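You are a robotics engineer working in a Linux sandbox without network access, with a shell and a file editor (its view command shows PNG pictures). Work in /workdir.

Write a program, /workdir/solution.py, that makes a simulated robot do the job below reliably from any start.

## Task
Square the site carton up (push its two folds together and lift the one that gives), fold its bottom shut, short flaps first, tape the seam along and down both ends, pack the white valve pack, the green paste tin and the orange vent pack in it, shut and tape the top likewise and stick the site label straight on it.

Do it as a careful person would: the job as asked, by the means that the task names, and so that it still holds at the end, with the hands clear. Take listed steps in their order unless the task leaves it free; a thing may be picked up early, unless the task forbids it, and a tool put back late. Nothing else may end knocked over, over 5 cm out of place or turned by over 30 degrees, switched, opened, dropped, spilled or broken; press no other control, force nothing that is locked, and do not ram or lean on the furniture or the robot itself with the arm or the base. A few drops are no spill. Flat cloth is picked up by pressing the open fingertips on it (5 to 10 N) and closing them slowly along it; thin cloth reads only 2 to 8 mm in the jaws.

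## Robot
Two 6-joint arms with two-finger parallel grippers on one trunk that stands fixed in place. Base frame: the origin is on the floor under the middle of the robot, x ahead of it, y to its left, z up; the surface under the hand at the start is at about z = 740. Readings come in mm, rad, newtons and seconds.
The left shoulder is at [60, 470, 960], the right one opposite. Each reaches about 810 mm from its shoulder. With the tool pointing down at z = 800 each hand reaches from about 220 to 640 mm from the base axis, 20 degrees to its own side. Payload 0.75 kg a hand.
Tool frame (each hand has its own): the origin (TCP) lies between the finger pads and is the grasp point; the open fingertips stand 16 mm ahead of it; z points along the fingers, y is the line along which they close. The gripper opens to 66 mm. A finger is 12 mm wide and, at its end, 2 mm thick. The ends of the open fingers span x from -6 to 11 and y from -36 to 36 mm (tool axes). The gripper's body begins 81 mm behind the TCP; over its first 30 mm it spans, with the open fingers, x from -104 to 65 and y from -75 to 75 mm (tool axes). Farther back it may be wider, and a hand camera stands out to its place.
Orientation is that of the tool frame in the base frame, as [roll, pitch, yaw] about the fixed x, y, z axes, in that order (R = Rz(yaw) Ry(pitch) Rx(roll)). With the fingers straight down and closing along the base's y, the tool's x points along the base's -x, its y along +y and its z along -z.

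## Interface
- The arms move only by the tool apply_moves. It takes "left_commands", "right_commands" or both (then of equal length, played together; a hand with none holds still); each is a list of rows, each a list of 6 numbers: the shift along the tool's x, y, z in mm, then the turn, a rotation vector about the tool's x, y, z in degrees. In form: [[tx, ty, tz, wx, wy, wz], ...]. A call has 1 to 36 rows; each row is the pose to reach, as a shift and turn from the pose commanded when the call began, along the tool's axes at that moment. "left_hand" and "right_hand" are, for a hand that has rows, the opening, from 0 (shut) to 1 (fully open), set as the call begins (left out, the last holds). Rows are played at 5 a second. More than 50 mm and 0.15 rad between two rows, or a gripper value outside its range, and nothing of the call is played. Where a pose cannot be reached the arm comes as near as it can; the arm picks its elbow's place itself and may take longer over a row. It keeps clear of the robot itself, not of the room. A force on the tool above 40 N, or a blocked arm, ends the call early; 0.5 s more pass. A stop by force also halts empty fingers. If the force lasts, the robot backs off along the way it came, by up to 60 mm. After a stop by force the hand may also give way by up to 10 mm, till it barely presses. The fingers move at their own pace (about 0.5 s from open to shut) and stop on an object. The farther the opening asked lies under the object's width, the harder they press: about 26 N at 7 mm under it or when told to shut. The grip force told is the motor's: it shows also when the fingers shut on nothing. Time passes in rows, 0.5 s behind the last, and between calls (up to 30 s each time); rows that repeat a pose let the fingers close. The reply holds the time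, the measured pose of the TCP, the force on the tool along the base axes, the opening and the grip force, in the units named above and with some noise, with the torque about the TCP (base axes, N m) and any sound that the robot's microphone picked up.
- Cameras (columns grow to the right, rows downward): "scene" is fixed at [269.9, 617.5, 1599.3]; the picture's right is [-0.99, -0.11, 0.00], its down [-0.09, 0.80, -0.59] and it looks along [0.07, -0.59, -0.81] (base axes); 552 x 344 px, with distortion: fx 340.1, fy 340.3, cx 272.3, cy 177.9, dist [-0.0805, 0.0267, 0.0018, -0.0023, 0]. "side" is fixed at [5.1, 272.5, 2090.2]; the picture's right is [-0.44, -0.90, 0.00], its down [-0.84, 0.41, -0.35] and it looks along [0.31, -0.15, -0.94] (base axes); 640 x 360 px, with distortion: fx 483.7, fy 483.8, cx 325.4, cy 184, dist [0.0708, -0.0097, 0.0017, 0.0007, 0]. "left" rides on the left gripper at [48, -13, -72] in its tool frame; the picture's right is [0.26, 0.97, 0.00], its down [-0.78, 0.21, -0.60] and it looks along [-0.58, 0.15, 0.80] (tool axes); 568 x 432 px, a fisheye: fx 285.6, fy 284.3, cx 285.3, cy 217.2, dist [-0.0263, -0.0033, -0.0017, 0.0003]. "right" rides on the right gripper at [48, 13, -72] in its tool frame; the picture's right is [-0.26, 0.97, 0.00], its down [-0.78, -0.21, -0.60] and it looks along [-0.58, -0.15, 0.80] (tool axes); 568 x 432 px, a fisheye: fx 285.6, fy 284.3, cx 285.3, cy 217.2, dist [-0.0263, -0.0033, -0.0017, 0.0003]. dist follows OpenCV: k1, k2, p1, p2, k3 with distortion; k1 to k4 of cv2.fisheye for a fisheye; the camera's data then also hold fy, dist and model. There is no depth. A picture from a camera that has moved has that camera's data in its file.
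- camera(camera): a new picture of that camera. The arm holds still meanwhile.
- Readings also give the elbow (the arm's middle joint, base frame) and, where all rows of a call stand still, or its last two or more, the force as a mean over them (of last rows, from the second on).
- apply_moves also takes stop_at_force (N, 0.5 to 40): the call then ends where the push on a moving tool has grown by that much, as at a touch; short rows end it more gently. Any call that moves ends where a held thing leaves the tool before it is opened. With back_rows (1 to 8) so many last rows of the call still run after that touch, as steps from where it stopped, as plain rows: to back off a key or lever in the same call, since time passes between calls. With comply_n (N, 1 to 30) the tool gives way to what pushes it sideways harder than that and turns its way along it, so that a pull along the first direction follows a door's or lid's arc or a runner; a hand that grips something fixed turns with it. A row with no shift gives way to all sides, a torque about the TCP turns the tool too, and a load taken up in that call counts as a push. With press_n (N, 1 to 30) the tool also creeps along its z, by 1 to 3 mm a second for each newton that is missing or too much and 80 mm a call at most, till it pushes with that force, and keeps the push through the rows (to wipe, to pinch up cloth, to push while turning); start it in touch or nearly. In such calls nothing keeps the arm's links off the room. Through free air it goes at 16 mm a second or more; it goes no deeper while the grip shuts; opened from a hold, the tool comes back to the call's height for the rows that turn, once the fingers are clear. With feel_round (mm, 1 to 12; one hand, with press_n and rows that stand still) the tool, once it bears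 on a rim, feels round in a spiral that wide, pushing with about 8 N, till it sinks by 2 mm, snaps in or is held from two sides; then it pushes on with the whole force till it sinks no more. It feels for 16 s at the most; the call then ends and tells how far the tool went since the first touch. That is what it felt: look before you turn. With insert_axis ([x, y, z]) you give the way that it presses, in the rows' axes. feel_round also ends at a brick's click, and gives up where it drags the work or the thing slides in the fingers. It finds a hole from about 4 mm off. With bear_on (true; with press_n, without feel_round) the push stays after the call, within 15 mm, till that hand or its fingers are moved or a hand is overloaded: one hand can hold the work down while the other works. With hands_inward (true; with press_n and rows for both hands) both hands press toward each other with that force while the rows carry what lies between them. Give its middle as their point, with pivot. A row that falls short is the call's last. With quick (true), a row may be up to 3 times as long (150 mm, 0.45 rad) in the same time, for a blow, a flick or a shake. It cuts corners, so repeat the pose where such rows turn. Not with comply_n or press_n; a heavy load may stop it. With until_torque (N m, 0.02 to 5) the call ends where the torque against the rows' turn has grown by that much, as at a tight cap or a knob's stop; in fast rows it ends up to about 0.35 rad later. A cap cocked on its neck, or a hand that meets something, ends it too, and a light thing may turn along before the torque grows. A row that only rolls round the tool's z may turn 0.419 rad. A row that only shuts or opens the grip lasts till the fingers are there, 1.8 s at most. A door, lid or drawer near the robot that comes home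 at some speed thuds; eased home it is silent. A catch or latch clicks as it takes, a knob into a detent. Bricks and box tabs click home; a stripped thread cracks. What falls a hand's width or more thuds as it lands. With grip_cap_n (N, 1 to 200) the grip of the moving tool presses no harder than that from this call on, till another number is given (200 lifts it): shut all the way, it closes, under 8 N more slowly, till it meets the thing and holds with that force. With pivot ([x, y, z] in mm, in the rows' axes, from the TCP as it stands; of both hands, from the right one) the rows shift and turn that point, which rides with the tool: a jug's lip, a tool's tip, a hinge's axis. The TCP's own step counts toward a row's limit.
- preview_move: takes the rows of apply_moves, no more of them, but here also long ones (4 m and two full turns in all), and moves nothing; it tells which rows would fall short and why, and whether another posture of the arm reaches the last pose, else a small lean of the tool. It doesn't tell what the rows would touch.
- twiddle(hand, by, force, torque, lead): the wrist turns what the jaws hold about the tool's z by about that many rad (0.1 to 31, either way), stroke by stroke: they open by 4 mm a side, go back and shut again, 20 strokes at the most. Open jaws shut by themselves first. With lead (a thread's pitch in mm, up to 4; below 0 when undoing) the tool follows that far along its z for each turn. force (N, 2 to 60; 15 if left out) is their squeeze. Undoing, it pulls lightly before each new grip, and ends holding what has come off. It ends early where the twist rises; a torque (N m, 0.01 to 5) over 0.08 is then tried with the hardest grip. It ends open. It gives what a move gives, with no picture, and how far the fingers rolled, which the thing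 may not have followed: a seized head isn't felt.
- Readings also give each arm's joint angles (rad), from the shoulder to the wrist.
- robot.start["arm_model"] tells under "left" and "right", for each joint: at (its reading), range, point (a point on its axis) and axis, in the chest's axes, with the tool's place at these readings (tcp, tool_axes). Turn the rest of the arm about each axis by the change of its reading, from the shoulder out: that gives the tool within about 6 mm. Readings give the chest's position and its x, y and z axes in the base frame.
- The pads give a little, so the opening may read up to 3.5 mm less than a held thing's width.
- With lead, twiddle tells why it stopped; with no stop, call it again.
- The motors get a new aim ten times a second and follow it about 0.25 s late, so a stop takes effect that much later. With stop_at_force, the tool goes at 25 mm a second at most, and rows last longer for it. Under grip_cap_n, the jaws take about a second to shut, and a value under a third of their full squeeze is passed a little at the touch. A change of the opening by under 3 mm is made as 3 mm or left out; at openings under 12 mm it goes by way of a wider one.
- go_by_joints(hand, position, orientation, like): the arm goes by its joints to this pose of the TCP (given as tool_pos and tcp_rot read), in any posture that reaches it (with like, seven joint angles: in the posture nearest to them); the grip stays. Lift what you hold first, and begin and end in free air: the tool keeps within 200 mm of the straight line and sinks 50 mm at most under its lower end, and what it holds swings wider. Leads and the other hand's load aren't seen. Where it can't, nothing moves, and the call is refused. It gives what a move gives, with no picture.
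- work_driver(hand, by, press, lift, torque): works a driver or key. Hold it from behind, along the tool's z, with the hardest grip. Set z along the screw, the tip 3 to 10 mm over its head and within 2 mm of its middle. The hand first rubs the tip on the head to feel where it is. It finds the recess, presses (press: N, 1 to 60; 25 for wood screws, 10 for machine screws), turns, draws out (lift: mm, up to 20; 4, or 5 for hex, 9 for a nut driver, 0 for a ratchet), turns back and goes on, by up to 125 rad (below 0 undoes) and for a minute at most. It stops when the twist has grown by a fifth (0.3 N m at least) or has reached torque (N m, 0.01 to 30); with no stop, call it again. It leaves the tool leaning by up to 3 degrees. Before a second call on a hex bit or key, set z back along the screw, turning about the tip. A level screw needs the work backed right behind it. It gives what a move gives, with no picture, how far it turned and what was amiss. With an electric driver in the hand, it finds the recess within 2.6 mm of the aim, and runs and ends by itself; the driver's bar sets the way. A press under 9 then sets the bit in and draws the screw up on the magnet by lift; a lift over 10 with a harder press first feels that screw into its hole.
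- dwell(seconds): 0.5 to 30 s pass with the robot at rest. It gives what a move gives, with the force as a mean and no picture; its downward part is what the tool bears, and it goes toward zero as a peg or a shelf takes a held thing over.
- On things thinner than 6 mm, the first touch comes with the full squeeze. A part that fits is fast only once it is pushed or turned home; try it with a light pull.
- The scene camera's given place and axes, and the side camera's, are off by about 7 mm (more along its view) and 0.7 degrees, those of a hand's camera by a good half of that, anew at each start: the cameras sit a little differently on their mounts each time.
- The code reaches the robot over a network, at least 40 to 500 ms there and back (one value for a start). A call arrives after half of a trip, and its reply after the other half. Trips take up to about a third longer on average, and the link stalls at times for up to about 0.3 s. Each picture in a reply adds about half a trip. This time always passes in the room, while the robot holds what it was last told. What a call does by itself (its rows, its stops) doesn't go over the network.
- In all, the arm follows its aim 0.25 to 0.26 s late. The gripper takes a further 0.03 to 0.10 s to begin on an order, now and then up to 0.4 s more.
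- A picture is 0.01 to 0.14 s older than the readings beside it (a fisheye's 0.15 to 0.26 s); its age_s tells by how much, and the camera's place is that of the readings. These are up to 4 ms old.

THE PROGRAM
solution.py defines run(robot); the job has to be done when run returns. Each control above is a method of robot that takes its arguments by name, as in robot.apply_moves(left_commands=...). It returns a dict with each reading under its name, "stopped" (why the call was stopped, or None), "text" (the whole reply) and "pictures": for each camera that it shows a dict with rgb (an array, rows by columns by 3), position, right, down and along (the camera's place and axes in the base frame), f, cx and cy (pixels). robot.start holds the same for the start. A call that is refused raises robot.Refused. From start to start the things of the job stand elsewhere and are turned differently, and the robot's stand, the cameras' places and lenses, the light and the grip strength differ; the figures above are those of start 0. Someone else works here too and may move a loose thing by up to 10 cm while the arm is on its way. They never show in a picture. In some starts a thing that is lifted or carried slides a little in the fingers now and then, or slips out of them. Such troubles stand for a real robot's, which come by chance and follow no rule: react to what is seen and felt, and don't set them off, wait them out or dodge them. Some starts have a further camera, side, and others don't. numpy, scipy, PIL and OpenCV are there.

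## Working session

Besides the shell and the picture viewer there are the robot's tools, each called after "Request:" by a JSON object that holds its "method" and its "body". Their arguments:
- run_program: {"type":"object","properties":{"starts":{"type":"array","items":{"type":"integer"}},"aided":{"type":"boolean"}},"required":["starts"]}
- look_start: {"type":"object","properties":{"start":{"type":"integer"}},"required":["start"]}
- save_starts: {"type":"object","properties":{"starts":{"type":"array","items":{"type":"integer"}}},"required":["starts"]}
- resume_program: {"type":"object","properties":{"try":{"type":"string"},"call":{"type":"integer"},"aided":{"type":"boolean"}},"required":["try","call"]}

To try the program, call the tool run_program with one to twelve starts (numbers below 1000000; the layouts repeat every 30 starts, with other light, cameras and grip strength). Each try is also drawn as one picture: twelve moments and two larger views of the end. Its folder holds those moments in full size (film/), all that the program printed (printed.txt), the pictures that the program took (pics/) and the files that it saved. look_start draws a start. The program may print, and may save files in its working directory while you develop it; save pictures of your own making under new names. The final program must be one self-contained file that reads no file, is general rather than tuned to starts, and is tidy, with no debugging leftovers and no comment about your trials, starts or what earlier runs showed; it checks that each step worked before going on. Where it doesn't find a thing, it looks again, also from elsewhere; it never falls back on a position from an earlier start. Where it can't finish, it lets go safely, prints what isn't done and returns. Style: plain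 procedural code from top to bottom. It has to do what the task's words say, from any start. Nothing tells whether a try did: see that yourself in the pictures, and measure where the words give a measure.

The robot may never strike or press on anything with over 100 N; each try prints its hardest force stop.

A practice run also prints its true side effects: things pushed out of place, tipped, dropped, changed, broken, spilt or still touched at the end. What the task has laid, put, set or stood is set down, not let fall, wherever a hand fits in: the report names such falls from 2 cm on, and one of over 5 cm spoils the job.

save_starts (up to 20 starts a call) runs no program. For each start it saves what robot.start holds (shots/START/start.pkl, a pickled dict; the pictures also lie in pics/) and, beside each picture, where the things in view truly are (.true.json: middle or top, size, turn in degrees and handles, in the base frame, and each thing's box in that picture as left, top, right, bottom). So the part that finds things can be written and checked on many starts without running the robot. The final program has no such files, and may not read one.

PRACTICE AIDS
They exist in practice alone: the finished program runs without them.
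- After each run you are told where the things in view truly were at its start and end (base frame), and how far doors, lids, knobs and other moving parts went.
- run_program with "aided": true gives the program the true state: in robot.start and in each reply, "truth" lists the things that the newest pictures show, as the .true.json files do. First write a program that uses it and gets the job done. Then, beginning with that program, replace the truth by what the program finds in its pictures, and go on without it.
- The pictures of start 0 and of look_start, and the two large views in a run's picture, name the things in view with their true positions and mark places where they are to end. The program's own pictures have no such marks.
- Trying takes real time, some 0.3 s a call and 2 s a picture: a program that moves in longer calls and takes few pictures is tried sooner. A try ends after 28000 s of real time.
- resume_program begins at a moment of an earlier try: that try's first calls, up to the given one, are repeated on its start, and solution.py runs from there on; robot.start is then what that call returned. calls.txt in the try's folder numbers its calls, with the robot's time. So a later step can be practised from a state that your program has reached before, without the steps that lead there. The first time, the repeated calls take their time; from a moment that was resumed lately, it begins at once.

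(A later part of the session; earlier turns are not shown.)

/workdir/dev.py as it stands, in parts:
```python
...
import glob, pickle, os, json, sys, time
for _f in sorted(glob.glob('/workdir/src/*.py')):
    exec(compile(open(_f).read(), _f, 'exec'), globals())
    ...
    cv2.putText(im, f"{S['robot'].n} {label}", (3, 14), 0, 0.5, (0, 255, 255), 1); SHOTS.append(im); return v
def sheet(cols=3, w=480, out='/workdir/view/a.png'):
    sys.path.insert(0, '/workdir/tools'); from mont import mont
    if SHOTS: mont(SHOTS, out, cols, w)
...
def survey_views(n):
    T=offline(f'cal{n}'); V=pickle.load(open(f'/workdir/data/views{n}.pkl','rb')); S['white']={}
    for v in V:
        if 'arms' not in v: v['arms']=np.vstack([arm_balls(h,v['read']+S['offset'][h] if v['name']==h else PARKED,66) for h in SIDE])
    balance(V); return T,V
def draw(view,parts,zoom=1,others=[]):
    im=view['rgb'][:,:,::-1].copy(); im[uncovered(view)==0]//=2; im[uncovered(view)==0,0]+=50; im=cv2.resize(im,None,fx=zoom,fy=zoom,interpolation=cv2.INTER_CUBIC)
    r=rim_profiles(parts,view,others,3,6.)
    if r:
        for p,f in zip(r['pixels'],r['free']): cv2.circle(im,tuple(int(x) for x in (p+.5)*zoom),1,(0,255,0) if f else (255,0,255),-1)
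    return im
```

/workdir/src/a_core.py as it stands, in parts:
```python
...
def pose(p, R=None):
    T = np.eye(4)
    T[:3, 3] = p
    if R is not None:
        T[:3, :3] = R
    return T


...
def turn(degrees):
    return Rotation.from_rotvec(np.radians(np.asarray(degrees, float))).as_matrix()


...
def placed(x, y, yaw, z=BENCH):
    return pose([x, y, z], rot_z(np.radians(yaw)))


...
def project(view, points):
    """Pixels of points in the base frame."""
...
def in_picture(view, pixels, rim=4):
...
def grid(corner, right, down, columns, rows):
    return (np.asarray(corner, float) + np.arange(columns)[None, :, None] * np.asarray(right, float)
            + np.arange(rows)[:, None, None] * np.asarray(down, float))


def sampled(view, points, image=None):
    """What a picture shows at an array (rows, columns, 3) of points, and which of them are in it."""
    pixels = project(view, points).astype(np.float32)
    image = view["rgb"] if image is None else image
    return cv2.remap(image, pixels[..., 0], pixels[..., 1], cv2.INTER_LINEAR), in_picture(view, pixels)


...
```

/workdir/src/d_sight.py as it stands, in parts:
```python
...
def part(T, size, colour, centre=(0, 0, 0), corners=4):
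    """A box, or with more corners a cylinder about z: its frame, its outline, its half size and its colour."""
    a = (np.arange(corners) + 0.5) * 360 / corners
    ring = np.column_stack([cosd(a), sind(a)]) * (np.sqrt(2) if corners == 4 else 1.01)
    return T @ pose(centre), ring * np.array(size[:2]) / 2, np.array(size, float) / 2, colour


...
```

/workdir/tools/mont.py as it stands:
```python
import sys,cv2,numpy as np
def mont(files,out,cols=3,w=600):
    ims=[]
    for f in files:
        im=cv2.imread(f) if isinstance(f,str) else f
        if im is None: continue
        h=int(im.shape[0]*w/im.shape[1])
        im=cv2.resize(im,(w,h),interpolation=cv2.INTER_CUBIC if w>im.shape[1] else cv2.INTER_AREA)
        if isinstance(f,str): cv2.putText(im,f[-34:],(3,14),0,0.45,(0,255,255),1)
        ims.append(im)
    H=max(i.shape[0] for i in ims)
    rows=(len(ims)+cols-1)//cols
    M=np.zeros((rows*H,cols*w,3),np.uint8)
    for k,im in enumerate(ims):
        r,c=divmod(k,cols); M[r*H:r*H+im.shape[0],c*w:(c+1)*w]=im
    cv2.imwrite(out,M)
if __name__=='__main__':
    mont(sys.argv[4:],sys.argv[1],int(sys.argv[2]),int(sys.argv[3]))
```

Request:
{"method": "run_program", "body": {"starts": [19,20,22,23,24,25,26,27,28,29], "aided": true}}

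```text
start 19: the program ran to its end; ended at 95 s after 47 calls; force stops 0; side effects: none; picture: runs/055_start19/film.png
truly, at the start (base frame, mm): site carton middle [407.0, -155.0, 742.0], turned -68.0 degrees; white valve pack middle [381.0, 52.0, 759.0], turned 103.0 degrees; site carton inside top [365.0, -172.0, 818.0], turned -68.0 degrees; green paste tin middle [402.0, 211.0, 758.0], turned 176.0 degrees; orange vent pack middle [307.0, 237.0, 756.0], turned 20.0 degrees; site label middle [528.0, 108.0, 815.0], turned -107.0 degrees; site carton left bottom flap middle [315.0, -154.0, 748.0], turned to 0.0 degrees (shut 90.0, open 0.0); site carton front bottom flap middle [324.0, -188.0, 742.0], turned to 0.0 degrees (shut 90.0, open 0.0); site carton left wall middle [394.0, -123.0, 748.0], turned to 2.0 degrees (shut 90.0, open 0.0); label feeder middle [553.0, 101.0, 777.0], turned -107.0 degrees; site carton left top flap middle [473.0, -91.0, 748.0], turned to 0.0 degrees (shut 90.0, open 0.0); site carton back bottom flap middle [380.0, -327.0, 751.0], turned to 0.0 degrees (shut 90.0, open 0.0); site carton front top flap middle [489.0, -123.0, 742.0], turned to 0.0 degrees (shut 90.0, open 0.0); site carton back wall middle [462.0, -295.0, 751.0], turned to 178.0 degrees (shut 90.0, open 0.0); site carton right bottom flap middle [396.0, -359.0, 744.0], turned to -0.0 degrees (shut 90.0, open 0.0); site carton right wall middle [475.0, -327.0, 744.0], turned to 2.0 degrees (shut 90.0, open 0.0)
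truly, at the end (base frame, mm): white valve pack middle [381.0, 52.0, 759.0], turned 103.0 degrees; site carton inside top [365.0, -172.0, 818.0], turned -68.0 degrees; green paste tin middle [402.0, 211.0, 758.0], turned 176.0 degrees; orange vent pack middle [307.0, 237.0, 756.0], turned 20.0 degrees; site label middle [528.0, 108.0, 815.0], turned -107.0 degrees; blue tape gun middle [517.0, -492.0, 769.0], turned 5.0 degrees; site carton right bottom flap middle [396.0, -359.0, 744.0], turned to -0.0 degrees (shut 90.0, open 0.0); site carton back bottom flap middle [380.0, -327.0, 751.0], turned to 0.0 degrees (shut 90.0, open 0.0); site carton right wall middle [475.0, -327.0, 744.0], turned to 2.0 degrees (shut 90.0, open 0.0); site carton back wall middle [462.0, -295.0, 751.0], turned to 178.0 degrees (shut 90.0, open 0.0)
truly, parts that move: site carton left bottom flap turns from 90 (shut) to 0 (open) degrees: 0 at the start, 0 to 0 on the way, 0 at the end; site carton front bottom flap turns from 90 (shut) to 0 (open) degrees: 0 at the start, 0 to 0 on the way, 0 at the end; site carton left wall turns from 90 (shut) to 0 (open) degrees: 2 at the start, 2 to 2 on the way, 2 at the end; site carton left top flap turns from 90 (shut) to 0 (open) degrees: 0 at the start, 0 to 0 on the way, 0 at the end; site carton back bottom flap turns from 90 (shut) to 0 (open) degrees: 0 at the start, 0 to 0 on the way, 0 at the end; site carton front top flap turns from 90 (shut) to 0 (open) degrees: 0 at the start, 0 to 0 on the way, 0 at the end; site carton back wall turns from 90 (shut) to 0 (open) degrees: 178 at the start, 178 to 178 on the way, 178 at the end; site carton right bottom flap turns from 90 (shut) to 0 (open) degrees: -0 at the start, -0 to -0 on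 the way, -0 at the end
CHECKPOINT cal19 try 055_start19 call 47
(51, 3052, np.float64(0.42435295012381613))

start 20: the program ran to its end; ended at 96 s after 47 calls; force stops 0; side effects: none; picture: runs/055_start20/film.png
truly, at the start (base frame, mm): site carton middle [484.0, -257.0, 742.0], turned -97.0 degrees; white valve pack middle [382.0, -42.0, 759.0], turned 40.0 degrees; site carton inside top [439.0, -252.0, 818.0], turned -97.0 degrees; green paste tin middle [369.0, 67.0, 758.0], turned -107.0 degrees; orange vent pack middle [554.0, 189.0, 756.0], turned 105.0 degrees; site label middle [522.0, 50.0, 815.0], turned -97.0 degrees; site carton back bottom flap middle [378.0, -395.0, 751.0], turned to 0.0 degrees (shut 90.0, open 0.0); site carton back wall middle [466.0, -406.0, 751.0], turned to 178.0 degrees (shut 90.0, open 0.0); site carton front bottom flap middle [396.0, -246.0, 742.0], turned to 0.0 degrees (shut 90.0, open 0.0); site carton left bottom flap middle [404.0, -212.0, 748.0], turned to 0.0 degrees (shut 90.0, open 0.0); site carton back top flap middle [554.0, -416.0, 751.0], turned to 0.0 degrees (shut 90.0, open 0.0); site carton left wall middle [488.0, -222.0, 748.0], turned to 2.0 degrees (shut 90.0, open 0.0); site carton front top flap middle [572.0, -267.0, 742.0], turned to 0.0 degrees (shut 90.0, open 0.0); site carton left top flap middle [572.0, -232.0, 748.0], turned to 0.0 degrees (shut 90.0, open 0.0); blue tape gun middle [490.0, -645.0, 769.0], turned 1.0 degrees; carton leaflet middle [762.0, -281.0, 873.0], turned -95.0 degrees
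truly, at the end (base frame, mm): site carton middle [484.0, -257.0, 742.0], turned -97.0 degrees; white valve pack middle [382.0, -42.0, 759.0], turned 40.0 degrees; site carton inside top [439.0, -252.0, 818.0], turned -97.0 degrees; green paste tin middle [369.0, 67.0, 758.0], turned -107.0 degrees; orange vent pack middle [554.0, 189.0, 756.0], turned 105.0 degrees; site label middle [522.0, 50.0, 815.0], turned -97.0 degrees; site carton back bottom flap middle [378.0, -395.0, 751.0], turned to 0.0 degrees (shut 90.0, open 0.0); blue tape gun middle [490.0, -645.0, 769.0], turned 1.0 degrees; site carton back wall middle [466.0, -406.0, 751.0], turned to 178.0 degrees (shut 90.0, open 0.0); site carton back top flap middle [554.0, -416.0, 751.0], turned to 0.0 degrees (shut 90.0, open 0.0)
truly, parts that move: site carton back bottom flap turns from 90 (shut) to 0 (open) degrees: 0 at the start, 0 to 0 on the way, 0 at the end; site carton back wall turns from 90 (shut) to 0 (open) degrees: 178 at the start, 178 to 178 on the way, 178 at the end; site carton front bottom flap turns from 90 (shut) to 0 (open) degrees: 0 at the start, 0 to 0 on the way, 0 at the end; site carton left bottom flap turns from 90 (shut) to 0 (open) degrees: 0 at the start, 0 to 0 on the way, 0 at the end; site carton back top flap turns from 90 (shut) to 0 (open) degrees: 0 at the start, 0 to 0 on the way, 0 at the end; site carton left wall turns from 90 (shut) to 0 (open) degrees: 2 at the start, 2 to 2 on the way, 2 at the end; site carton front top flap turns from 90 (shut) to 0 (open) degrees: 0 at the start, 0 to 0 on the way, 0 at the end; site carton left top flap turns from 90 (shut) to 0 (open) degrees: 0 at the start, 0 to 0 on the way, 0 at the end
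CHECKPOINT cal20 try 055_start20 call 47
(44, 1890, np.float64(0.5123485094454312))

start 22: the program ran to its end; ended at 97 s after 47 calls; force stops 0; side effects: none; picture: runs/055_start22/film.png
truly, at the start (base frame, mm): site carton middle [465.0, -11.0, 742.0], turned -86.0 degrees; white valve pack middle [388.0, 268.0, 759.0], turned -6.0 degrees; site carton inside top [421.0, -14.0, 818.0], turned -86.0 degrees; green paste tin middle [329.0, 186.0, 758.0], turned 117.0 degrees; orange vent pack middle [463.0, 163.0, 756.0], turned 26.0 degrees; site label middle [613.0, 232.0, 815.0], turned -64.0 degrees; site carton left bottom flap middle [378.0, 18.0, 748.0], turned to 0.0 degrees (shut 90.0, open 0.0); site carton front bottom flap middle [377.0, -17.0, 742.0], turned to 0.0 degrees (shut 90.0, open 0.0); site carton back bottom flap middle [387.0, -166.0, 751.0], turned to 0.0 degrees (shut 90.0, open 0.0); site carton left wall middle [463.0, 24.0, 748.0], turned to 2.0 degrees (shut 90.0, open 0.0); site carton back wall middle [475.0, -161.0, 751.0], turned to 178.0 degrees (shut 90.0, open 0.0); site carton left top flap middle [548.0, 30.0, 748.0], turned to 0.0 degrees (shut 90.0, open 0.0); site carton front top flap middle [554.0, -5.0, 742.0], turned to 0.0 degrees (shut 90.0, open 0.0); label feeder middle [637.0, 244.0, 777.0], turned -64.0 degrees; site carton back top flap middle [564.0, -155.0, 751.0], turned to 0.0 degrees (shut 90.0, open 0.0)
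truly, at the end (base frame, mm): site carton middle [465.0, -11.0, 742.0], turned -86.0 degrees; white valve pack middle [388.0, 268.0, 759.0], turned -6.0 degrees; site carton inside top [421.0, -14.0, 818.0], turned -86.0 degrees; green paste tin middle [329.0, 186.0, 758.0], turned 117.0 degrees; orange vent pack middle [463.0, 163.0, 756.0], turned 26.0 degrees; site label middle [613.0, 232.0, 815.0], turned -64.0 degrees; blue tape gun middle [505.0, -387.0, 769.0], turned 27.0 degrees
truly, parts that move: site carton left bottom flap turns from 90 (shut) to 0 (open) degrees: 0 at the start, 0 to 0 on the way, 0 at the end; site carton front bottom flap turns from 90 (shut) to 0 (open) degrees: 0 at the start, 0 to 0 on the way, 0 at the end; site carton back bottom flap turns from 90 (shut) to 0 (open) degrees: 0 at the start, 0 to 0 on the way, 0 at the end; site carton left wall turns from 90 (shut) to 0 (open) degrees: 2 at the start, 2 to 2 on the way, 2 at the end; site carton back wall turns from 90 (shut) to 0 (open) degrees: 178 at the start, 178 to 178 on the way, 178 at the end; site carton left top flap turns from 90 (shut) to 0 (open) degrees: 0 at the start, 0 to 0 on the way, 0 at the end; site carton front top flap turns from 90 (shut) to 0 (open) degrees: 0 at the start, 0 to 0 on the way, 0 at the end; site carton back top flap turns from 90 (shut) to 0 (open) degrees: 0 at the start, 0 to 0 on the way, 0 at the end
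CHECKPOINT cal22 try 055_start22 call 47
(45, 2578, np.float64(0.5614775274244886))

start 23: the program ran to its end; ended at 94 s after 47 calls; force stops 0; side effects: none; picture: runs/055_start23/film.png
truly, at the start (base frame, mm): white valve pack middle [561.0, 268.0, 759.0], turned 19.0 degrees; site carton inside top [412.0, -151.0, 818.0], turned -92.0 degrees; green paste tin middle [420.0, 130.0, 758.0], turned -18.0 degrees; orange vent pack middle [533.0, 134.0, 756.0], turned 98.0 degrees; site label middle [634.0, 101.0, 815.0], turned -100.0 degrees; site carton left bottom flap middle [373.0, -115.0, 748.0], turned to 0.0 degrees (shut 90.0, open 0.0); site carton front bottom flap middle [368.0, -150.0, 742.0], turned to 0.0 degrees (shut 90.0, open 0.0); site carton left wall middle [458.0, -118.0, 748.0], turned to 2.0 degrees (shut 90.0, open 0.0); site carton back bottom flap middle [363.0, -300.0, 751.0], turned to 0.0 degrees (shut 90.0, open 0.0); site carton back wall middle [451.0, -303.0, 751.0], turned to 178.0 degrees (shut 90.0, open 0.0); site carton left top flap middle [542.0, -121.0, 748.0], turned to 0.0 degrees (shut 90.0, open 0.0); site carton front top flap middle [545.0, -156.0, 742.0], turned to 0.0 degrees (shut 90.0, open 0.0); site carton back top flap middle [540.0, -306.0, 751.0], turned to 0.0 degrees (shut 90.0, open 0.0)
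truly, at the end (base frame, mm): white valve pack middle [561.0, 268.0, 759.0], turned 19.0 degrees; site carton inside top [412.0, -151.0, 818.0], turned -92.0 degrees; green paste tin middle [420.0, 130.0, 758.0], turned -18.0 degrees; orange vent pack middle [533.0, 134.0, 756.0], turned 98.0 degrees; site label middle [634.0, 101.0, 815.0], turned -100.0 degrees; blue tape gun middle [552.0, -534.0, 769.0], turned -12.0 degrees; site carton right bottom flap middle [365.0, -335.0, 744.0], turned to -0.0 degrees (shut 90.0, open 0.0); site carton right wall middle [450.0, -338.0, 744.0], turned to 2.0 degrees (shut 90.0, open 0.0); site carton back bottom flap middle [363.0, -300.0, 751.0], turned to 0.0 degrees (shut 90.0, open 0.0); site carton back wall middle [451.0, -303.0, 751.0], turned to 178.0 degrees (shut 90.0, open 0.0)
truly, parts that move: site carton left bottom flap turns from 90 (shut) to 0 (open) degrees: 0 at the start, 0 to 0 on the way, 0 at the end; site carton front bottom flap turns from 90 (shut) to 0 (open) degrees: 0 at the start, 0 to 0 on the way, 0 at the end; site carton left wall turns from 90 (shut) to 0 (open) degrees: 2 at the start, 2 to 2 on the way, 2 at the end; site carton back bottom flap turns from 90 (shut) to 0 (open) degrees: 0 at the start, 0 to 0 on the way, 0 at the end; site carton back wall turns from 90 (shut) to 0 (open) degrees: 178 at the start, 178 to 178 on the way, 178 at the end; site carton left top flap turns from 90 (shut) to 0 (open) degrees: 0 at the start, 0 to 0 on the way, 0 at the end; site carton front top flap turns from 90 (shut) to 0 (open) degrees: 0 at the start, 0 to 0 on the way, 0 at the end; site carton back top flap turns from 90 (shut) to 0 (open) degrees: 0 at the start, 0 to 0 on the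 way, 0 at the end
CHECKPOINT cal23 try 055_start23 call 47
(40, 1808, np.float64(0.5231297412964219))

start 24: the program ran to its end; ended at 96 s after 47 calls; force stops 0; side effects: none; picture: runs/055_start24/film.png
truly, at the start (base frame, mm): site carton middle [411.0, -74.0, 742.0], turned -96.0 degrees; white valve pack middle [345.0, 132.0, 759.0], turned 132.0 degrees; site carton inside top [367.0, -70.0, 818.0], turned -96.0 degrees; green paste tin middle [542.0, 369.0, 758.0], turned 95.0 degrees; orange vent pack middle [465.0, 160.0, 756.0], turned -108.0 degrees; site label middle [619.0, 102.0, 815.0], turned -71.0 degrees; site carton left wall middle [415.0, -40.0, 748.0], turned to 2.0 degrees (shut 90.0, open 0.0); site carton back wall middle [397.0, -224.0, 751.0], turned to 178.0 degrees (shut 90.0, open 0.0); site carton front bottom flap middle [323.0, -66.0, 742.0], turned to 0.0 degrees (shut 90.0, open 0.0); site carton left bottom flap middle [330.0, -31.0, 748.0], turned to 0.0 degrees (shut 90.0, open 0.0); site carton back bottom flap middle [309.0, -215.0, 751.0], turned to 0.0 degrees (shut 90.0, open 0.0); site carton front top flap middle [500.0, -83.0, 742.0], turned to 0.0 degrees (shut 90.0, open 0.0); site carton left top flap middle [499.0, -48.0, 748.0], turned to 0.0 degrees (shut 90.0, open 0.0); site carton back top flap middle [485.0, -232.0, 751.0], turned to 0.0 degrees (shut 90.0, open 0.0); label feeder middle [644.0, 110.0, 777.0], turned -71.0 degrees; blue tape gun middle [533.0, -461.0, 769.0], turned 20.0 degrees
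truly, at the end (base frame, mm): site carton middle [411.0, -74.0, 742.0], turned -96.0 degrees; white valve pack middle [345.0, 132.0, 759.0], turned 132.0 degrees; site carton inside top [367.0, -70.0, 818.0], turned -96.0 degrees; green paste tin middle [542.0, 369.0, 758.0], turned 95.0 degrees; orange vent pack middle [465.0, 160.0, 756.0], turned -108.0 degrees; site label middle [619.0, 102.0, 815.0], turned -71.0 degrees; blue tape gun middle [533.0, -461.0, 769.0], turned 20.0 degrees; site carton right wall middle [394.0, -259.0, 744.0], turned to 2.0 degrees (shut 90.0, open 0.0)
truly, parts that move: site carton left wall turns from 90 (shut) to 0 (open) degrees: 2 at the start, 2 to 2 on the way, 2 at the end; site carton back wall turns from 90 (shut) to 0 (open) degrees: 178 at the start, 178 to 178 on the way, 178 at the end; site carton front bottom flap turns from 90 (shut) to 0 (open) degrees: 0 at the start, 0 to 0 on the way, 0 at the end; site carton left bottom flap turns from 90 (shut) to 0 (open) degrees: 0 at the start, 0 to 0 on the way, 0 at the end; site carton back bottom flap turns from 90 (shut) to 0 (open) degrees: 0 at the start, 0 to 0 on the way, 0 at the end; site carton front top flap turns from 90 (shut) to 0 (open) degrees: 0 at the start, 0 to 0 on the way, 0 at the end; site carton left top flap turns from 90 (shut) to 0 (open) degrees: 0 at the start, 0 to 0 on the way, 0 at the end; site carton back top flap turns from 90 (shut) to 0 (open) degrees: 0 at the start, 0 to 0 on the way, 0 at the end
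CHECKPOINT cal24 try 055_start24 call 47
(46, 2756, np.float64(0.5448375894290908))

start 25: the program ran to its end; ended at 97 s after 47 calls; force stops 0; side effects: none; picture: runs/055_start25/film.png
truly, at the start (base frame, mm): site carton middle [465.0, -125.0, 742.0], turned -90.0 degrees; white valve pack middle [349.0, 205.0, 759.0], turned -178.0 degrees; site carton inside top [420.0, -125.0, 818.0], turned -90.0 degrees; green paste tin middle [459.0, 198.0, 758.0], turned -135.0 degrees; orange vent pack middle [460.0, 80.0, 756.0], turned -95.0 degrees; site label middle [580.0, 100.0, 815.0], turned -90.0 degrees; site carton front bottom flap middle [376.0, -125.0, 742.0], turned to 0.0 degrees (shut 90.0, open 0.0); site carton left bottom flap middle [380.0, -90.0, 748.0], turned to 0.0 degrees (shut 90.0, open 0.0); site carton back bottom flap middle [376.0, -275.0, 751.0], turned to 0.0 degrees (shut 90.0, open 0.0); site carton right bottom flap middle [380.0, -310.0, 744.0], turned to -0.0 degrees (shut 90.0, open 0.0); label feeder middle [606.0, 100.0, 777.0], turned -90.0 degrees; site carton left wall middle [465.0, -90.0, 748.0], turned to 2.0 degrees (shut 90.0, open 0.0); site carton back wall middle [465.0, -275.0, 751.0], turned to 178.0 degrees (shut 90.0, open 0.0); site carton left top flap middle [550.0, -90.0, 748.0], turned to 0.0 degrees (shut 90.0, open 0.0); site carton front top flap middle [554.0, -125.0, 742.0], turned to 0.0 degrees (shut 90.0, open 0.0); site carton back top flap middle [554.0, -275.0, 751.0], turned to 0.0 degrees (shut 90.0, open 0.0)
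truly, at the end (base frame, mm): white valve pack middle [349.0, 205.0, 759.0], turned -178.0 degrees; site carton inside top [420.0, -125.0, 818.0], turned -90.0 degrees; green paste tin middle [459.0, 198.0, 758.0], turned -135.0 degrees; orange vent pack middle [460.0, 80.0, 756.0], turned -95.0 degrees; site label middle [580.0, 100.0, 815.0], turned -90.0 degrees; blue tape gun middle [469.0, -531.0, 769.0], turned 10.0 degrees; site carton right bottom flap middle [380.0, -310.0, 744.0], turned to -0.0 degrees (shut 90.0, open 0.0); site carton right wall middle [465.0, -310.0, 744.0], turned to 2.0 degrees (shut 90.0, open 0.0); site carton back bottom flap middle [376.0, -275.0, 751.0], turned to 0.0 degrees (shut 90.0, open 0.0); site carton back wall middle [465.0, -275.0, 751.0], turned to 178.0 degrees (shut 90.0, open 0.0)
truly, parts that move: site carton front bottom flap turns from 90 (shut) to 0 (open) degrees: 0 at the start, 0 to 0 on the way, 0 at the end; site carton left bottom flap turns from 90 (shut) to 0 (open) degrees: 0 at the start, 0 to 0 on the way, 0 at the end; site carton back bottom flap turns from 90 (shut) to 0 (open) degrees: 0 at the start, 0 to 0 on the way, 0 at the end; site carton right bottom flap turns from 90 (shut) to 0 (open) degrees: -0 at the start, -0 to -0 on the way, -0 at the end; site carton left wall turns from 90 (shut) to 0 (open) degrees: 2 at the start, 2 to 2 on the way, 2 at the end; site carton back wall turns from 90 (shut) to 0 (open) degrees: 178 at the start, 178 to 178 on the way, 178 at the end; site carton left top flap turns from 90 (shut) to 0 (open) degrees: 0 at the start, 0 to 0 on the way, 0 at the end; site carton front top flap turns from 90 (shut) to 0 (open) degrees: 0 at the start, 0 to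 0 on the way, 0 at the end
CHECKPOINT cal25 try 055_start25 call 47
(57, 3517, np.float64(0.4617640475728916))

start 26: the program ran to its end; ended at 101 s after 47 calls; force stops 0; side effects: none; picture: runs/055_start26/film.png
truly, at the start (base frame, mm): site carton middle [370.0, -166.0, 742.0], turned -89.0 degrees; white valve pack middle [347.0, 199.0, 759.0], turned 116.0 degrees; site carton inside top [326.0, -167.0, 818.0], turned -89.0 degrees; green paste tin middle [478.0, 164.0, 758.0], turned 113.0 degrees; orange vent pack middle [313.0, 22.0, 756.0], turned -16.0 degrees; site label middle [554.0, 30.0, 815.0], turned -95.0 degrees; site carton left wall middle [369.0, -131.0, 748.0], turned to 2.0 degrees (shut 90.0, open 0.0); site carton front bottom flap middle [281.0, -167.0, 742.0], turned to 0.0 degrees (shut 90.0, open 0.0); site carton left bottom flap middle [285.0, -132.0, 748.0], turned to 0.0 degrees (shut 90.0, open 0.0); site carton back wall middle [373.0, -316.0, 751.0], turned to 178.0 degrees (shut 90.0, open 0.0); site carton left top flap middle [454.0, -129.0, 748.0], turned to 0.0 degrees (shut 90.0, open 0.0); site carton front top flap middle [459.0, -164.0, 742.0], turned to 0.0 degrees (shut 90.0, open 0.0); site carton back bottom flap middle [284.0, -317.0, 751.0], turned to 0.0 degrees (shut 90.0, open 0.0); site carton back top flap middle [462.0, -314.0, 751.0], turned to 0.0 degrees (shut 90.0, open 0.0); site carton right wall middle [374.0, -351.0, 744.0], turned to 2.0 degrees (shut 90.0, open 0.0); site carton right bottom flap middle [289.0, -352.0, 744.0], turned to -0.0 degrees (shut 90.0, open 0.0)
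truly, at the end (base frame, mm): white valve pack middle [347.0, 199.0, 759.0], turned 116.0 degrees; site carton inside top [326.0, -167.0, 818.0], turned -89.0 degrees; green paste tin middle [478.0, 164.0, 758.0], turned 113.0 degrees; orange vent pack middle [313.0, 22.0, 756.0], turned -16.0 degrees; site label middle [554.0, 30.0, 815.0], turned -95.0 degrees; blue tape gun middle [450.0, -515.0, 769.0], turned 8.0 degrees; site carton right wall middle [374.0, -351.0, 744.0], turned to 2.0 degrees (shut 90.0, open 0.0); site carton right bottom flap middle [289.0, -352.0, 744.0], turned to -0.0 degrees (shut 90.0, open 0.0); site carton back wall middle [373.0, -316.0, 751.0], turned to 178.0 degrees (shut 90.0, open 0.0); site carton right top flap middle [458.0, -349.0, 744.0], turned to -0.0 degrees (shut 90.0, open 0.0); site carton back bottom flap middle [284.0, -317.0, 751.0], turned to 0.0 degrees (shut 90.0, open 0.0); site carton back top flap middle [462.0, -314.0, 751.0], turned to 0.0 degrees (shut 90.0, open 0.0)
truly, parts that move: site carton left wall turns from 90 (shut) to 0 (open) degrees: 2 at the start, 2 to 2 on the way, 2 at the end; site carton front bottom flap turns from 90 (shut) to 0 (open) degrees: 0 at the start, 0 to 0 on the way, 0 at the end; site carton left bottom flap turns from 90 (shut) to 0 (open) degrees: 0 at the start, 0 to 0 on the way, 0 at the end; site carton back wall turns from 90 (shut) to 0 (open) degrees: 178 at the start, 178 to 178 on the way, 178 at the end; site carton left top flap turns from 90 (shut) to 0 (open) degrees: 0 at the start, 0 to 0 on the way, 0 at the end; site carton front top flap turns from 90 (shut) to 0 (open) degrees: 0 at the start, 0 to 0 on the way, 0 at the end; site carton back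 bottom flap turns from 90 (shut) to 0 (open) degrees: 0 at the start, 0 to 0 on the way, 0 at the end; site carton back top flap turns from 90 (shut) to 0 (open) degrees: 0 at the start, 0 to 0 on the way, 0 at the end
CHECKPOINT cal26 try 055_start26 call 47
(53, 2964, np.float64(0.42666263224919093))

start 27: the program ran to its end; ended at 98 s after 47 calls; force stops 0; side effects: none; picture: runs/055_start27/film.png
truly, at the start (base frame, mm): site carton middle [462.0, -136.0, 742.0], turned -61.0 degrees; white valve pack middle [450.0, 245.0, 759.0], turned 143.0 degrees; site carton inside top [423.0, -157.0, 818.0], turned -61.0 degrees; green paste tin middle [616.0, 226.0, 758.0], turned -71.0 degrees; orange vent pack middle [448.0, 97.0, 756.0], turned -103.0 degrees; site label middle [595.0, 98.0, 815.0], turned -97.0 degrees; site carton left bottom flap middle [371.0, -146.0, 748.0], turned to 0.0 degrees (shut 90.0, open 0.0); site carton front bottom flap middle [385.0, -178.0, 742.0], turned to 0.0 degrees (shut 90.0, open 0.0); site carton left wall middle [446.0, -105.0, 748.0], turned to 2.0 degrees (shut 90.0, open 0.0); site carton back bottom flap middle [457.0, -310.0, 751.0], turned to 0.0 degrees (shut 90.0, open 0.0); site carton back wall middle [535.0, -267.0, 751.0], turned to 178.0 degrees (shut 90.0, open 0.0); site carton left top flap middle [520.0, -64.0, 748.0], turned to 0.0 degrees (shut 90.0, open 0.0); site carton front top flap middle [540.0, -93.0, 742.0], turned to 0.0 degrees (shut 90.0, open 0.0); site carton back top flap middle [612.0, -224.0, 751.0], turned to 0.0 degrees (shut 90.0, open 0.0); label feeder middle [621.0, 95.0, 777.0], turned -97.0 degrees
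truly, at the end (base frame, mm): site carton middle [462.0, -136.0, 742.0], turned -61.0 degrees; white valve pack middle [450.0, 245.0, 759.0], turned 143.0 degrees; site carton inside top [423.0, -157.0, 818.0], turned -61.0 degrees; green paste tin middle [616.0, 226.0, 758.0], turned -71.0 degrees; orange vent pack middle [448.0, 97.0, 756.0], turned -103.0 degrees; site label middle [595.0, 98.0, 815.0], turned -97.0 degrees; blue tape gun middle [553.0, -572.0, 769.0], turned 6.0 degrees; site carton back bottom flap middle [457.0, -310.0, 751.0], turned to 0.0 degrees (shut 90.0, open 0.0)
truly, parts that move: site carton left bottom flap turns from 90 (shut) to 0 (open) degrees: 0 at the start, 0 to 0 on the way, 0 at the end; site carton front bottom flap turns from 90 (shut) to 0 (open) degrees: 0 at the start, 0 to 0 on the way, 0 at the end; site carton left wall turns from 90 (shut) to 0 (open) degrees: 2 at the start, 2 to 2 on the way, 2 at the end; site carton back bottom flap turns from 90 (shut) to 0 (open) degrees: 0 at the start, 0 to 0 on the way, 0 at the end; site carton back wall turns from 90 (shut) to 0 (open) degrees: 178 at the start, 178 to 178 on the way, 178 at the end; site carton left top flap turns from 90 (shut) to 0 (open) degrees: 0 at the start, 0 to 0 on the way, 0 at the end; site carton front top flap turns from 90 (shut) to 0 (open) degrees: 0 at the start, 0 to 0 on the way, 0 at the end; site carton back top flap turns from 90 (shut) to 0 (open) degrees: 0 at the start, 0 to 0 on the way, 0 at the end
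CHECKPOINT cal27 try 055_start27 call 47
(52, 3041, np.float64(0.5014478480199587))

start 28: the program ran to its end; ended at 100 s after 47 calls; force stops 0; side effects: none; picture: runs/055_start28/film.png
truly, at the start (base frame, mm): site carton middle [478.0, -103.0, 742.0], turned -79.0 degrees; white valve pack middle [352.0, 208.0, 759.0], turned 106.0 degrees; site carton inside top [434.0, -112.0, 818.0], turned -79.0 degrees; green paste tin middle [370.0, 311.0, 758.0], turned 174.0 degrees; orange vent pack middle [330.0, 81.0, 756.0], turned -89.0 degrees; site label middle [550.0, 162.0, 815.0], turned -90.0 degrees; site carton left bottom flap middle [388.0, -85.0, 748.0], turned to 0.0 degrees (shut 90.0, open 0.0); site carton front bottom flap middle [391.0, -120.0, 742.0], turned to 0.0 degrees (shut 90.0, open 0.0); site carton left wall middle [472.0, -69.0, 748.0], turned to 2.0 degrees (shut 90.0, open 0.0); site carton back bottom flap middle [420.0, -267.0, 751.0], turned to 0.0 degrees (shut 90.0, open 0.0); site carton back wall middle [507.0, -250.0, 751.0], turned to 178.0 degrees (shut 90.0, open 0.0); site carton left top flap middle [555.0, -53.0, 748.0], turned to 0.0 degrees (shut 90.0, open 0.0); site carton front top flap middle [565.0, -86.0, 742.0], turned to 0.0 degrees (shut 90.0, open 0.0); site carton back top flap middle [594.0, -233.0, 751.0], turned to 0.0 degrees (shut 90.0, open 0.0); label feeder middle [576.0, 162.0, 777.0], turned -90.0 degrees
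truly, at the end (base frame, mm): white valve pack middle [352.0, 208.0, 759.0], turned 106.0 degrees; site carton inside top [434.0, -112.0, 818.0], turned -79.0 degrees; green paste tin middle [370.0, 311.0, 758.0], turned 174.0 degrees; orange vent pack middle [330.0, 81.0, 756.0], turned -89.0 degrees; site label middle [550.0, 162.0, 815.0], turned -90.0 degrees; blue tape gun middle [511.0, -494.0, 769.0], turned 31.0 degrees; site carton right bottom flap middle [430.0, -301.0, 744.0], turned to -0.0 degrees (shut 90.0, open 0.0); site carton back bottom flap middle [420.0, -267.0, 751.0], turned to 0.0 degrees (shut 90.0, open 0.0)
truly, parts that move: site carton left bottom flap turns from 90 (shut) to 0 (open) degrees: 0 at the start, 0 to 0 on the way, 0 at the end; site carton front bottom flap turns from 90 (shut) to 0 (open) degrees: 0 at the start, 0 to 0 on the way, 0 at the end; site carton left wall turns from 90 (shut) to 0 (open) degrees: 2 at the start, 2 to 2 on the way, 2 at the end; site carton back bottom flap turns from 90 (shut) to 0 (open) degrees: 0 at the start, 0 to 0 on the way, 0 at the end; site carton back wall turns from 90 (shut) to 0 (open) degrees: 178 at the start, 178 to 178 on the way, 178 at the end; site carton left top flap turns from 90 (shut) to 0 (open) degrees: 0 at the start, 0 to 0 on the way, 0 at the end; site carton front top flap turns from 90 (shut) to 0 (open) degrees: 0 at the start, 0 to 0 on the way, 0 at the end; site carton back top flap turns from 90 (shut) to 0 (open) degrees: 0 at the start, 0 to 0 on the way, 0 at the end
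CHECKPOINT cal28 try 055_start28 call 47
(53, 3281, np.float64(0.44953567019005025))

start 29: the program ran to its end; ended at 97 s after 47 calls; force stops 0; side effects: none; picture: runs/055_start29/film.png
truly, at the start (base frame, mm): site carton middle [327.0, -116.0, 742.0], turned -74.0 degrees; white valve pack middle [396.0, 170.0, 759.0], turned -94.0 degrees; site carton inside top [285.0, -128.0, 818.0], turned -74.0 degrees; green paste tin middle [536.0, 275.0, 758.0], turned 162.0 degrees; orange vent pack middle [300.0, 186.0, 756.0], turned 26.0 degrees; site label middle [482.0, 143.0, 815.0], turned -84.0 degrees; site carton left wall middle [318.0, -82.0, 748.0], turned to 2.0 degrees (shut 90.0, open 0.0); label feeder middle [508.0, 145.0, 777.0], turned -84.0 degrees; site carton left top flap middle [400.0, -60.0, 748.0], turned to 0.0 degrees (shut 90.0, open 0.0); site carton front top flap middle [413.0, -92.0, 742.0], turned to 0.0 degrees (shut 90.0, open 0.0); site carton left bottom flap middle [236.0, -105.0, 748.0], turned to 0.0 degrees (shut 90.0, open 0.0); site carton front bottom flap middle [242.0, -140.0, 742.0], turned to 0.0 degrees (shut 90.0, open 0.0); site carton back wall middle [368.0, -261.0, 751.0], turned to 178.0 degrees (shut 90.0, open 0.0); site carton back top flap middle [453.0, -237.0, 751.0], turned to 0.0 degrees (shut 90.0, open 0.0); site carton back bottom flap middle [282.0, -285.0, 751.0], turned to 0.0 degrees (shut 90.0, open 0.0); blue tape gun middle [431.0, -430.0, 769.0], turned 11.0 degrees
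truly, at the end (base frame, mm): white valve pack middle [396.0, 170.0, 759.0], turned -94.0 degrees; site carton inside top [285.0, -128.0, 818.0], turned -74.0 degrees; green paste tin middle [536.0, 275.0, 758.0], turned 162.0 degrees; orange vent pack middle [300.0, 186.0, 756.0], turned 26.0 degrees; site label middle [482.0, 143.0, 815.0], turned -84.0 degrees; blue tape gun middle [431.0, -430.0, 769.0], turned 11.0 degrees; site carton right bottom flap middle [295.0, -317.0, 744.0], turned to -0.0 degrees (shut 90.0, open 0.0); site carton right wall middle [377.0, -295.0, 744.0], turned to 2.0 degrees (shut 90.0, open 0.0); site carton back bottom flap middle [282.0, -285.0, 751.0], turned to 0.0 degrees (shut 90.0, open 0.0); site carton back wall middle [368.0, -261.0, 751.0], turned to 178.0 degrees (shut 90.0, open 0.0)
truly, parts that move: site carton left wall turns from 90 (shut) to 0 (open) degrees: 2 at the start, 2 to 2 on the way, 2 at the end; site carton left top flap turns from 90 (shut) to 0 (open) degrees: 0 at the start, 0 to 0 on the way, 0 at the end; site carton front top flap turns from 90 (shut) to 0 (open) degrees: 0 at the start, 0 to 0 on the way, 0 at the end; site carton left bottom flap turns from 90 (shut) to 0 (open) degrees: 0 at the start, 0 to 0 on the way, 0 at the end; site carton front bottom flap turns from 90 (shut) to 0 (open) degrees: 0 at the start, 0 to 0 on the way, 0 at the end; site carton back wall turns from 90 (shut) to 0 (open) degrees: 178 at the start, 178 to 178 on the way, 178 at the end; site carton back top flap turns from 90 (shut) to 0 (open) degrees: 0 at the start, 0 to 0 on the way, 0 at the end; site carton back bottom flap turns from 90 (shut) to 0 (open) degrees: 0 at the start, 0 to 0 on the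 way, 0 at the end
CHECKPOINT cal29 try 055_start29 call 47
(44, 2360, np.float64(0.5446480647368804))
```

```bash
cd /workdir
cat > /tmp/m.py <<'E'
import sys; sys.path.insert(0,'/workdir'); sys.path.insert(0,'/workdir/tools')
from dev import *
from mont import mont
ims=[]
T,V=survey_views(25); t=T['blue tape gun']; G=placed(*t['centre'][:2],t['yaw']); c=at(G,[0,0,30]); print(t)
vs=sorted([v for v in V[:14] if in_picture(v,project(v,c),40)],key=lambda v:np.linalg.norm(v['place'][:3,3]-c))[:4]
for v in vs:
    P=at(G,grid([-180,100,42],.7*X,-.7*Y,520,290)); im=sampled(v,P)[0][:,:,::-1].copy(); cv2.putText(im,str(at(inv(G),v['place'][:3,3]).round()),(3,14),0,.45,(0,255,255)); ims.append(im)
import glob
print(glob.glob('/workdir/runs/035_start4/pics/*right*png')[:40])
for f in (sorted(glob.glob('/workdir/runs/035_start4/pics/*right*png'))[0],sorted(glob.glob('/workdir/runs/035_start4/pics/*left*png'))[-1]): ims.append(cv2.rotate(cv2.imread(f),cv2.ROTATE_180)[60:380])
mont(ims,'/workdir/view/a.png',3,520)
E
python /tmp/m.py 2>&1 | grep -v -i warn
```

```text
{'name': 'blue tape gun', 'centre': [469.0, -531.0, 769.0], 'size': [307.0, 125.0, 58.0], 'yaw': 10.0, 'tilt': 0, 'foot_top_z': [740.0, 798.0], 'handles': [[380.0, -564.0, 769.0]], 'call': 47}
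['/workdir/runs/035_start4/pics/342_right.png', '/workdir/runs/035_start4/pics/357_right.png', '/workdir/runs/035_start4/pics/364_right.png', '/workdir/runs/035_start4/pics/371_right.png', '/workdir/runs/035_start4/pics/361_right.png', '/workdir/runs/035_start4/pics/353_right.png', '/workdir/runs/035_start4/pics/349_right.png']
```

View /workdir/view/a.png

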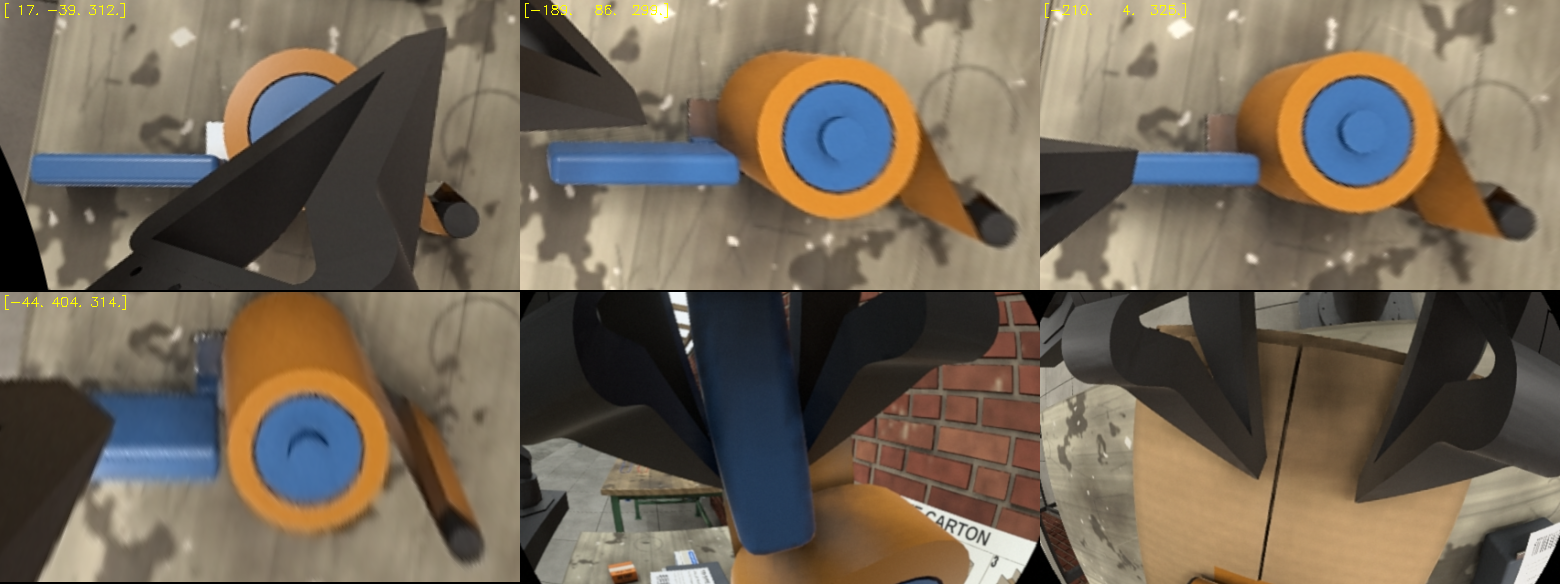

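```bash
cd /workdir && cat > tools/dims.py <<'E'
import sys; sys.path.insert(0,'/workdir')
from dev import *
COLOURS['dark']=([-0.4,-0.25,-4],[0.3,0.25,-0.7])
def near(V,c,r=520): return [v for v in V[:14] if np.linalg.norm(v['place'][:3,3]-c)<r]
def truepose(T,n):
    t=T[n]; return np.array([*t['centre'][:2],t['yaw']])
def gun(p):
    G=placed(*p[:3]); hx0,hx1,hw,hz0,hz1,rr,ry,rz0,rz1,hr,nx,ny=p[3:]
    return [part(G,(hx1-hx0,hw,hz1-hz0),'blue',((hx0+hx1)/2,-18,(hz0+hz1)/2)),part(G,(2*rr,2*rr,rz1-rz0),'tape',(31,ry,(rz0+rz1)/2),24),part(G,(2*hr,2*hr,1),'blue',(31,ry,rz1+.5),20),part(G,(25,25,50),'dark',(nx,ny,30),12)]
def feeder(p):
    G=placed(*p[:3]); x0,x1,w,h,ll,lw,lz=p[3:]
    return [part(G,(ll,lw,.5),'white',(0,0,lz)),part(G,(x1-x0,w,h),'slate',((x0+x1)/2,0,h/2))]
def flat(p):
    G=placed(*p[:3]); return [part(G,(p[3],p[4],p[5]),'card',(0,0,p[5]/2))]
def leaflet(p):
    G=placed(*p[:3])@pose(0*Z,turn(-p[3]*Y)); return [part(G,(p[4],p[5],1),'white',(p[4]/2,0,0))]
out={}
for n in range(0,30,2):
    T,V=survey_views(n); r={}
    g=truepose(T,'blue tape gun'); r['gun']=(g,*fit(gun,np.r_[g,-155,-22,21,10,50,55,7.5,6,54,37,141,-50],[10,10,3]+[5]*12,near(V,[*g[:2],770]),doubt=10,spacing=8))
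    g=truepose(T,'site label')+[0,0,90]; r['feeder']=(g,*fit(feeder,np.r_[g,-25,85,120,74,114,76,75],[10,10,3]+[5]*7,near(V,[*g[:2],800]),doubt=10,spacing=8))
    if 'site carton' in T:
        g=truepose(T,'site carton'); g[:2]=at(placed(*g),75*X)[:2]; r['flat']=(g,*fit(flat,np.r_[g,372,254,9],[10,10,3,5,5,3],near(V,[*g[:2],750],600),doubt=10))
    if 'carton leaflet' in T:
        g=truepose(T,'carton leaflet')+[0,0,90]; g[:2]=at(placed(*g),-96*X)[:2]; r['leaflet']=(g,*fit(leaflet,np.r_[g,63,297,420],[20,20,5,5,5,5],V,doubt=25,spacing=20))
    for k,(g,p,q,sd) in r.items(): out.setdefault(k,[]).append(np.r_[p[:3]-g,p[3:],q*10])
for k,a in out.items(): print(k,len(a),'\n',np.median(a,0),'\n',np.std(a,0))
E
python tools/dims.py
```

```text
gun 15 
 [   3.2    1.9   -0.3 -156.6  -23.6   21.     4.1   44.1   55.     8.8    6.7   52.4   37.   135.7  -50.7    6.7] 
 [4.6 2.4 0.5 1.2 1.2 0.  2.2 2.2 0.  0.6 1.  0.3 0.  1.6 0.5 0.4]
feeder 15 
 [ -1.7   0.3  -0.1 -22.8  87.2 120.   72.  114.   76.   75.8   8.9] 
 [3.2 3.4 0.4 1.2 1.2 0.  4.8 0.  0.  0.5 0.8]
flat 15 
 [ -1.2  -1.4   0.5 372.  254.    9.6   6.5] 
 [3.6 3.2 0.5 0.  0.  1.7 0.4]
leaflet 12 
 [ -0.2  -0.6  -0.3  61.3 309.4 420.    7.2] 
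 [3.5 4.9 0.5 1.  9.1 0.  0.6]
```

```bash
cd /workdir && cat > /tmp/m.py <<'E'
import sys; sys.path.insert(0,'/workdir'); sys.path.insert(0,'/workdir/tools')
from dev import *
from mont import mont
COLOURS['dark']=([-0.4,-0.25,-4],[0.3,0.25,-0.7])
def gun(p):
    G=placed(*p[:3])
    return [part(G,(133,21,30),'blue',(-87,-18,29)),part(G,(110,110,48),'tape',(34,8,29),24),part(G,(74,74,1),'blue',(34,8,53.5),20),part(G,(25,25,50),'dark',(141,-50,29),12)]
ims=[]
for n in (25,3):
  T,V=survey_views(n); t=T['blue tape gun']; g=[*t['centre'][:2],t['yaw']]; c=np.r_[g[:2],770]
  vs=sorted([v for v in V[:14] if in_picture(v,project(v,c),40)],key=lambda v:np.linalg.norm(v['place'][:3,3]-c))[:4]
  p,q,sd=fit(gun,g,[10,10,3],vs,doubt=10,spacing=8); print(p-g,q,sd)
  for v in vs[1:]:
    im=draw(v,gun(p),3); u=(project(v,c)*3).astype(int); im=cv2.getRectSubPix(im,(760,760),tuple(map(float,u))); ims.append(im)
mont(ims,'/workdir/view/a.png',3,480)
E
python /tmp/m.py 2>&1 | grep -v -i warn
```

```text
[-2.5 -1.6 -0.7] 0.7681159420289855 [0.4 0.2 0.2]
[4.4 1.2 0.4] 0.6008316008316008 [0.3 0.3 0.2]
```

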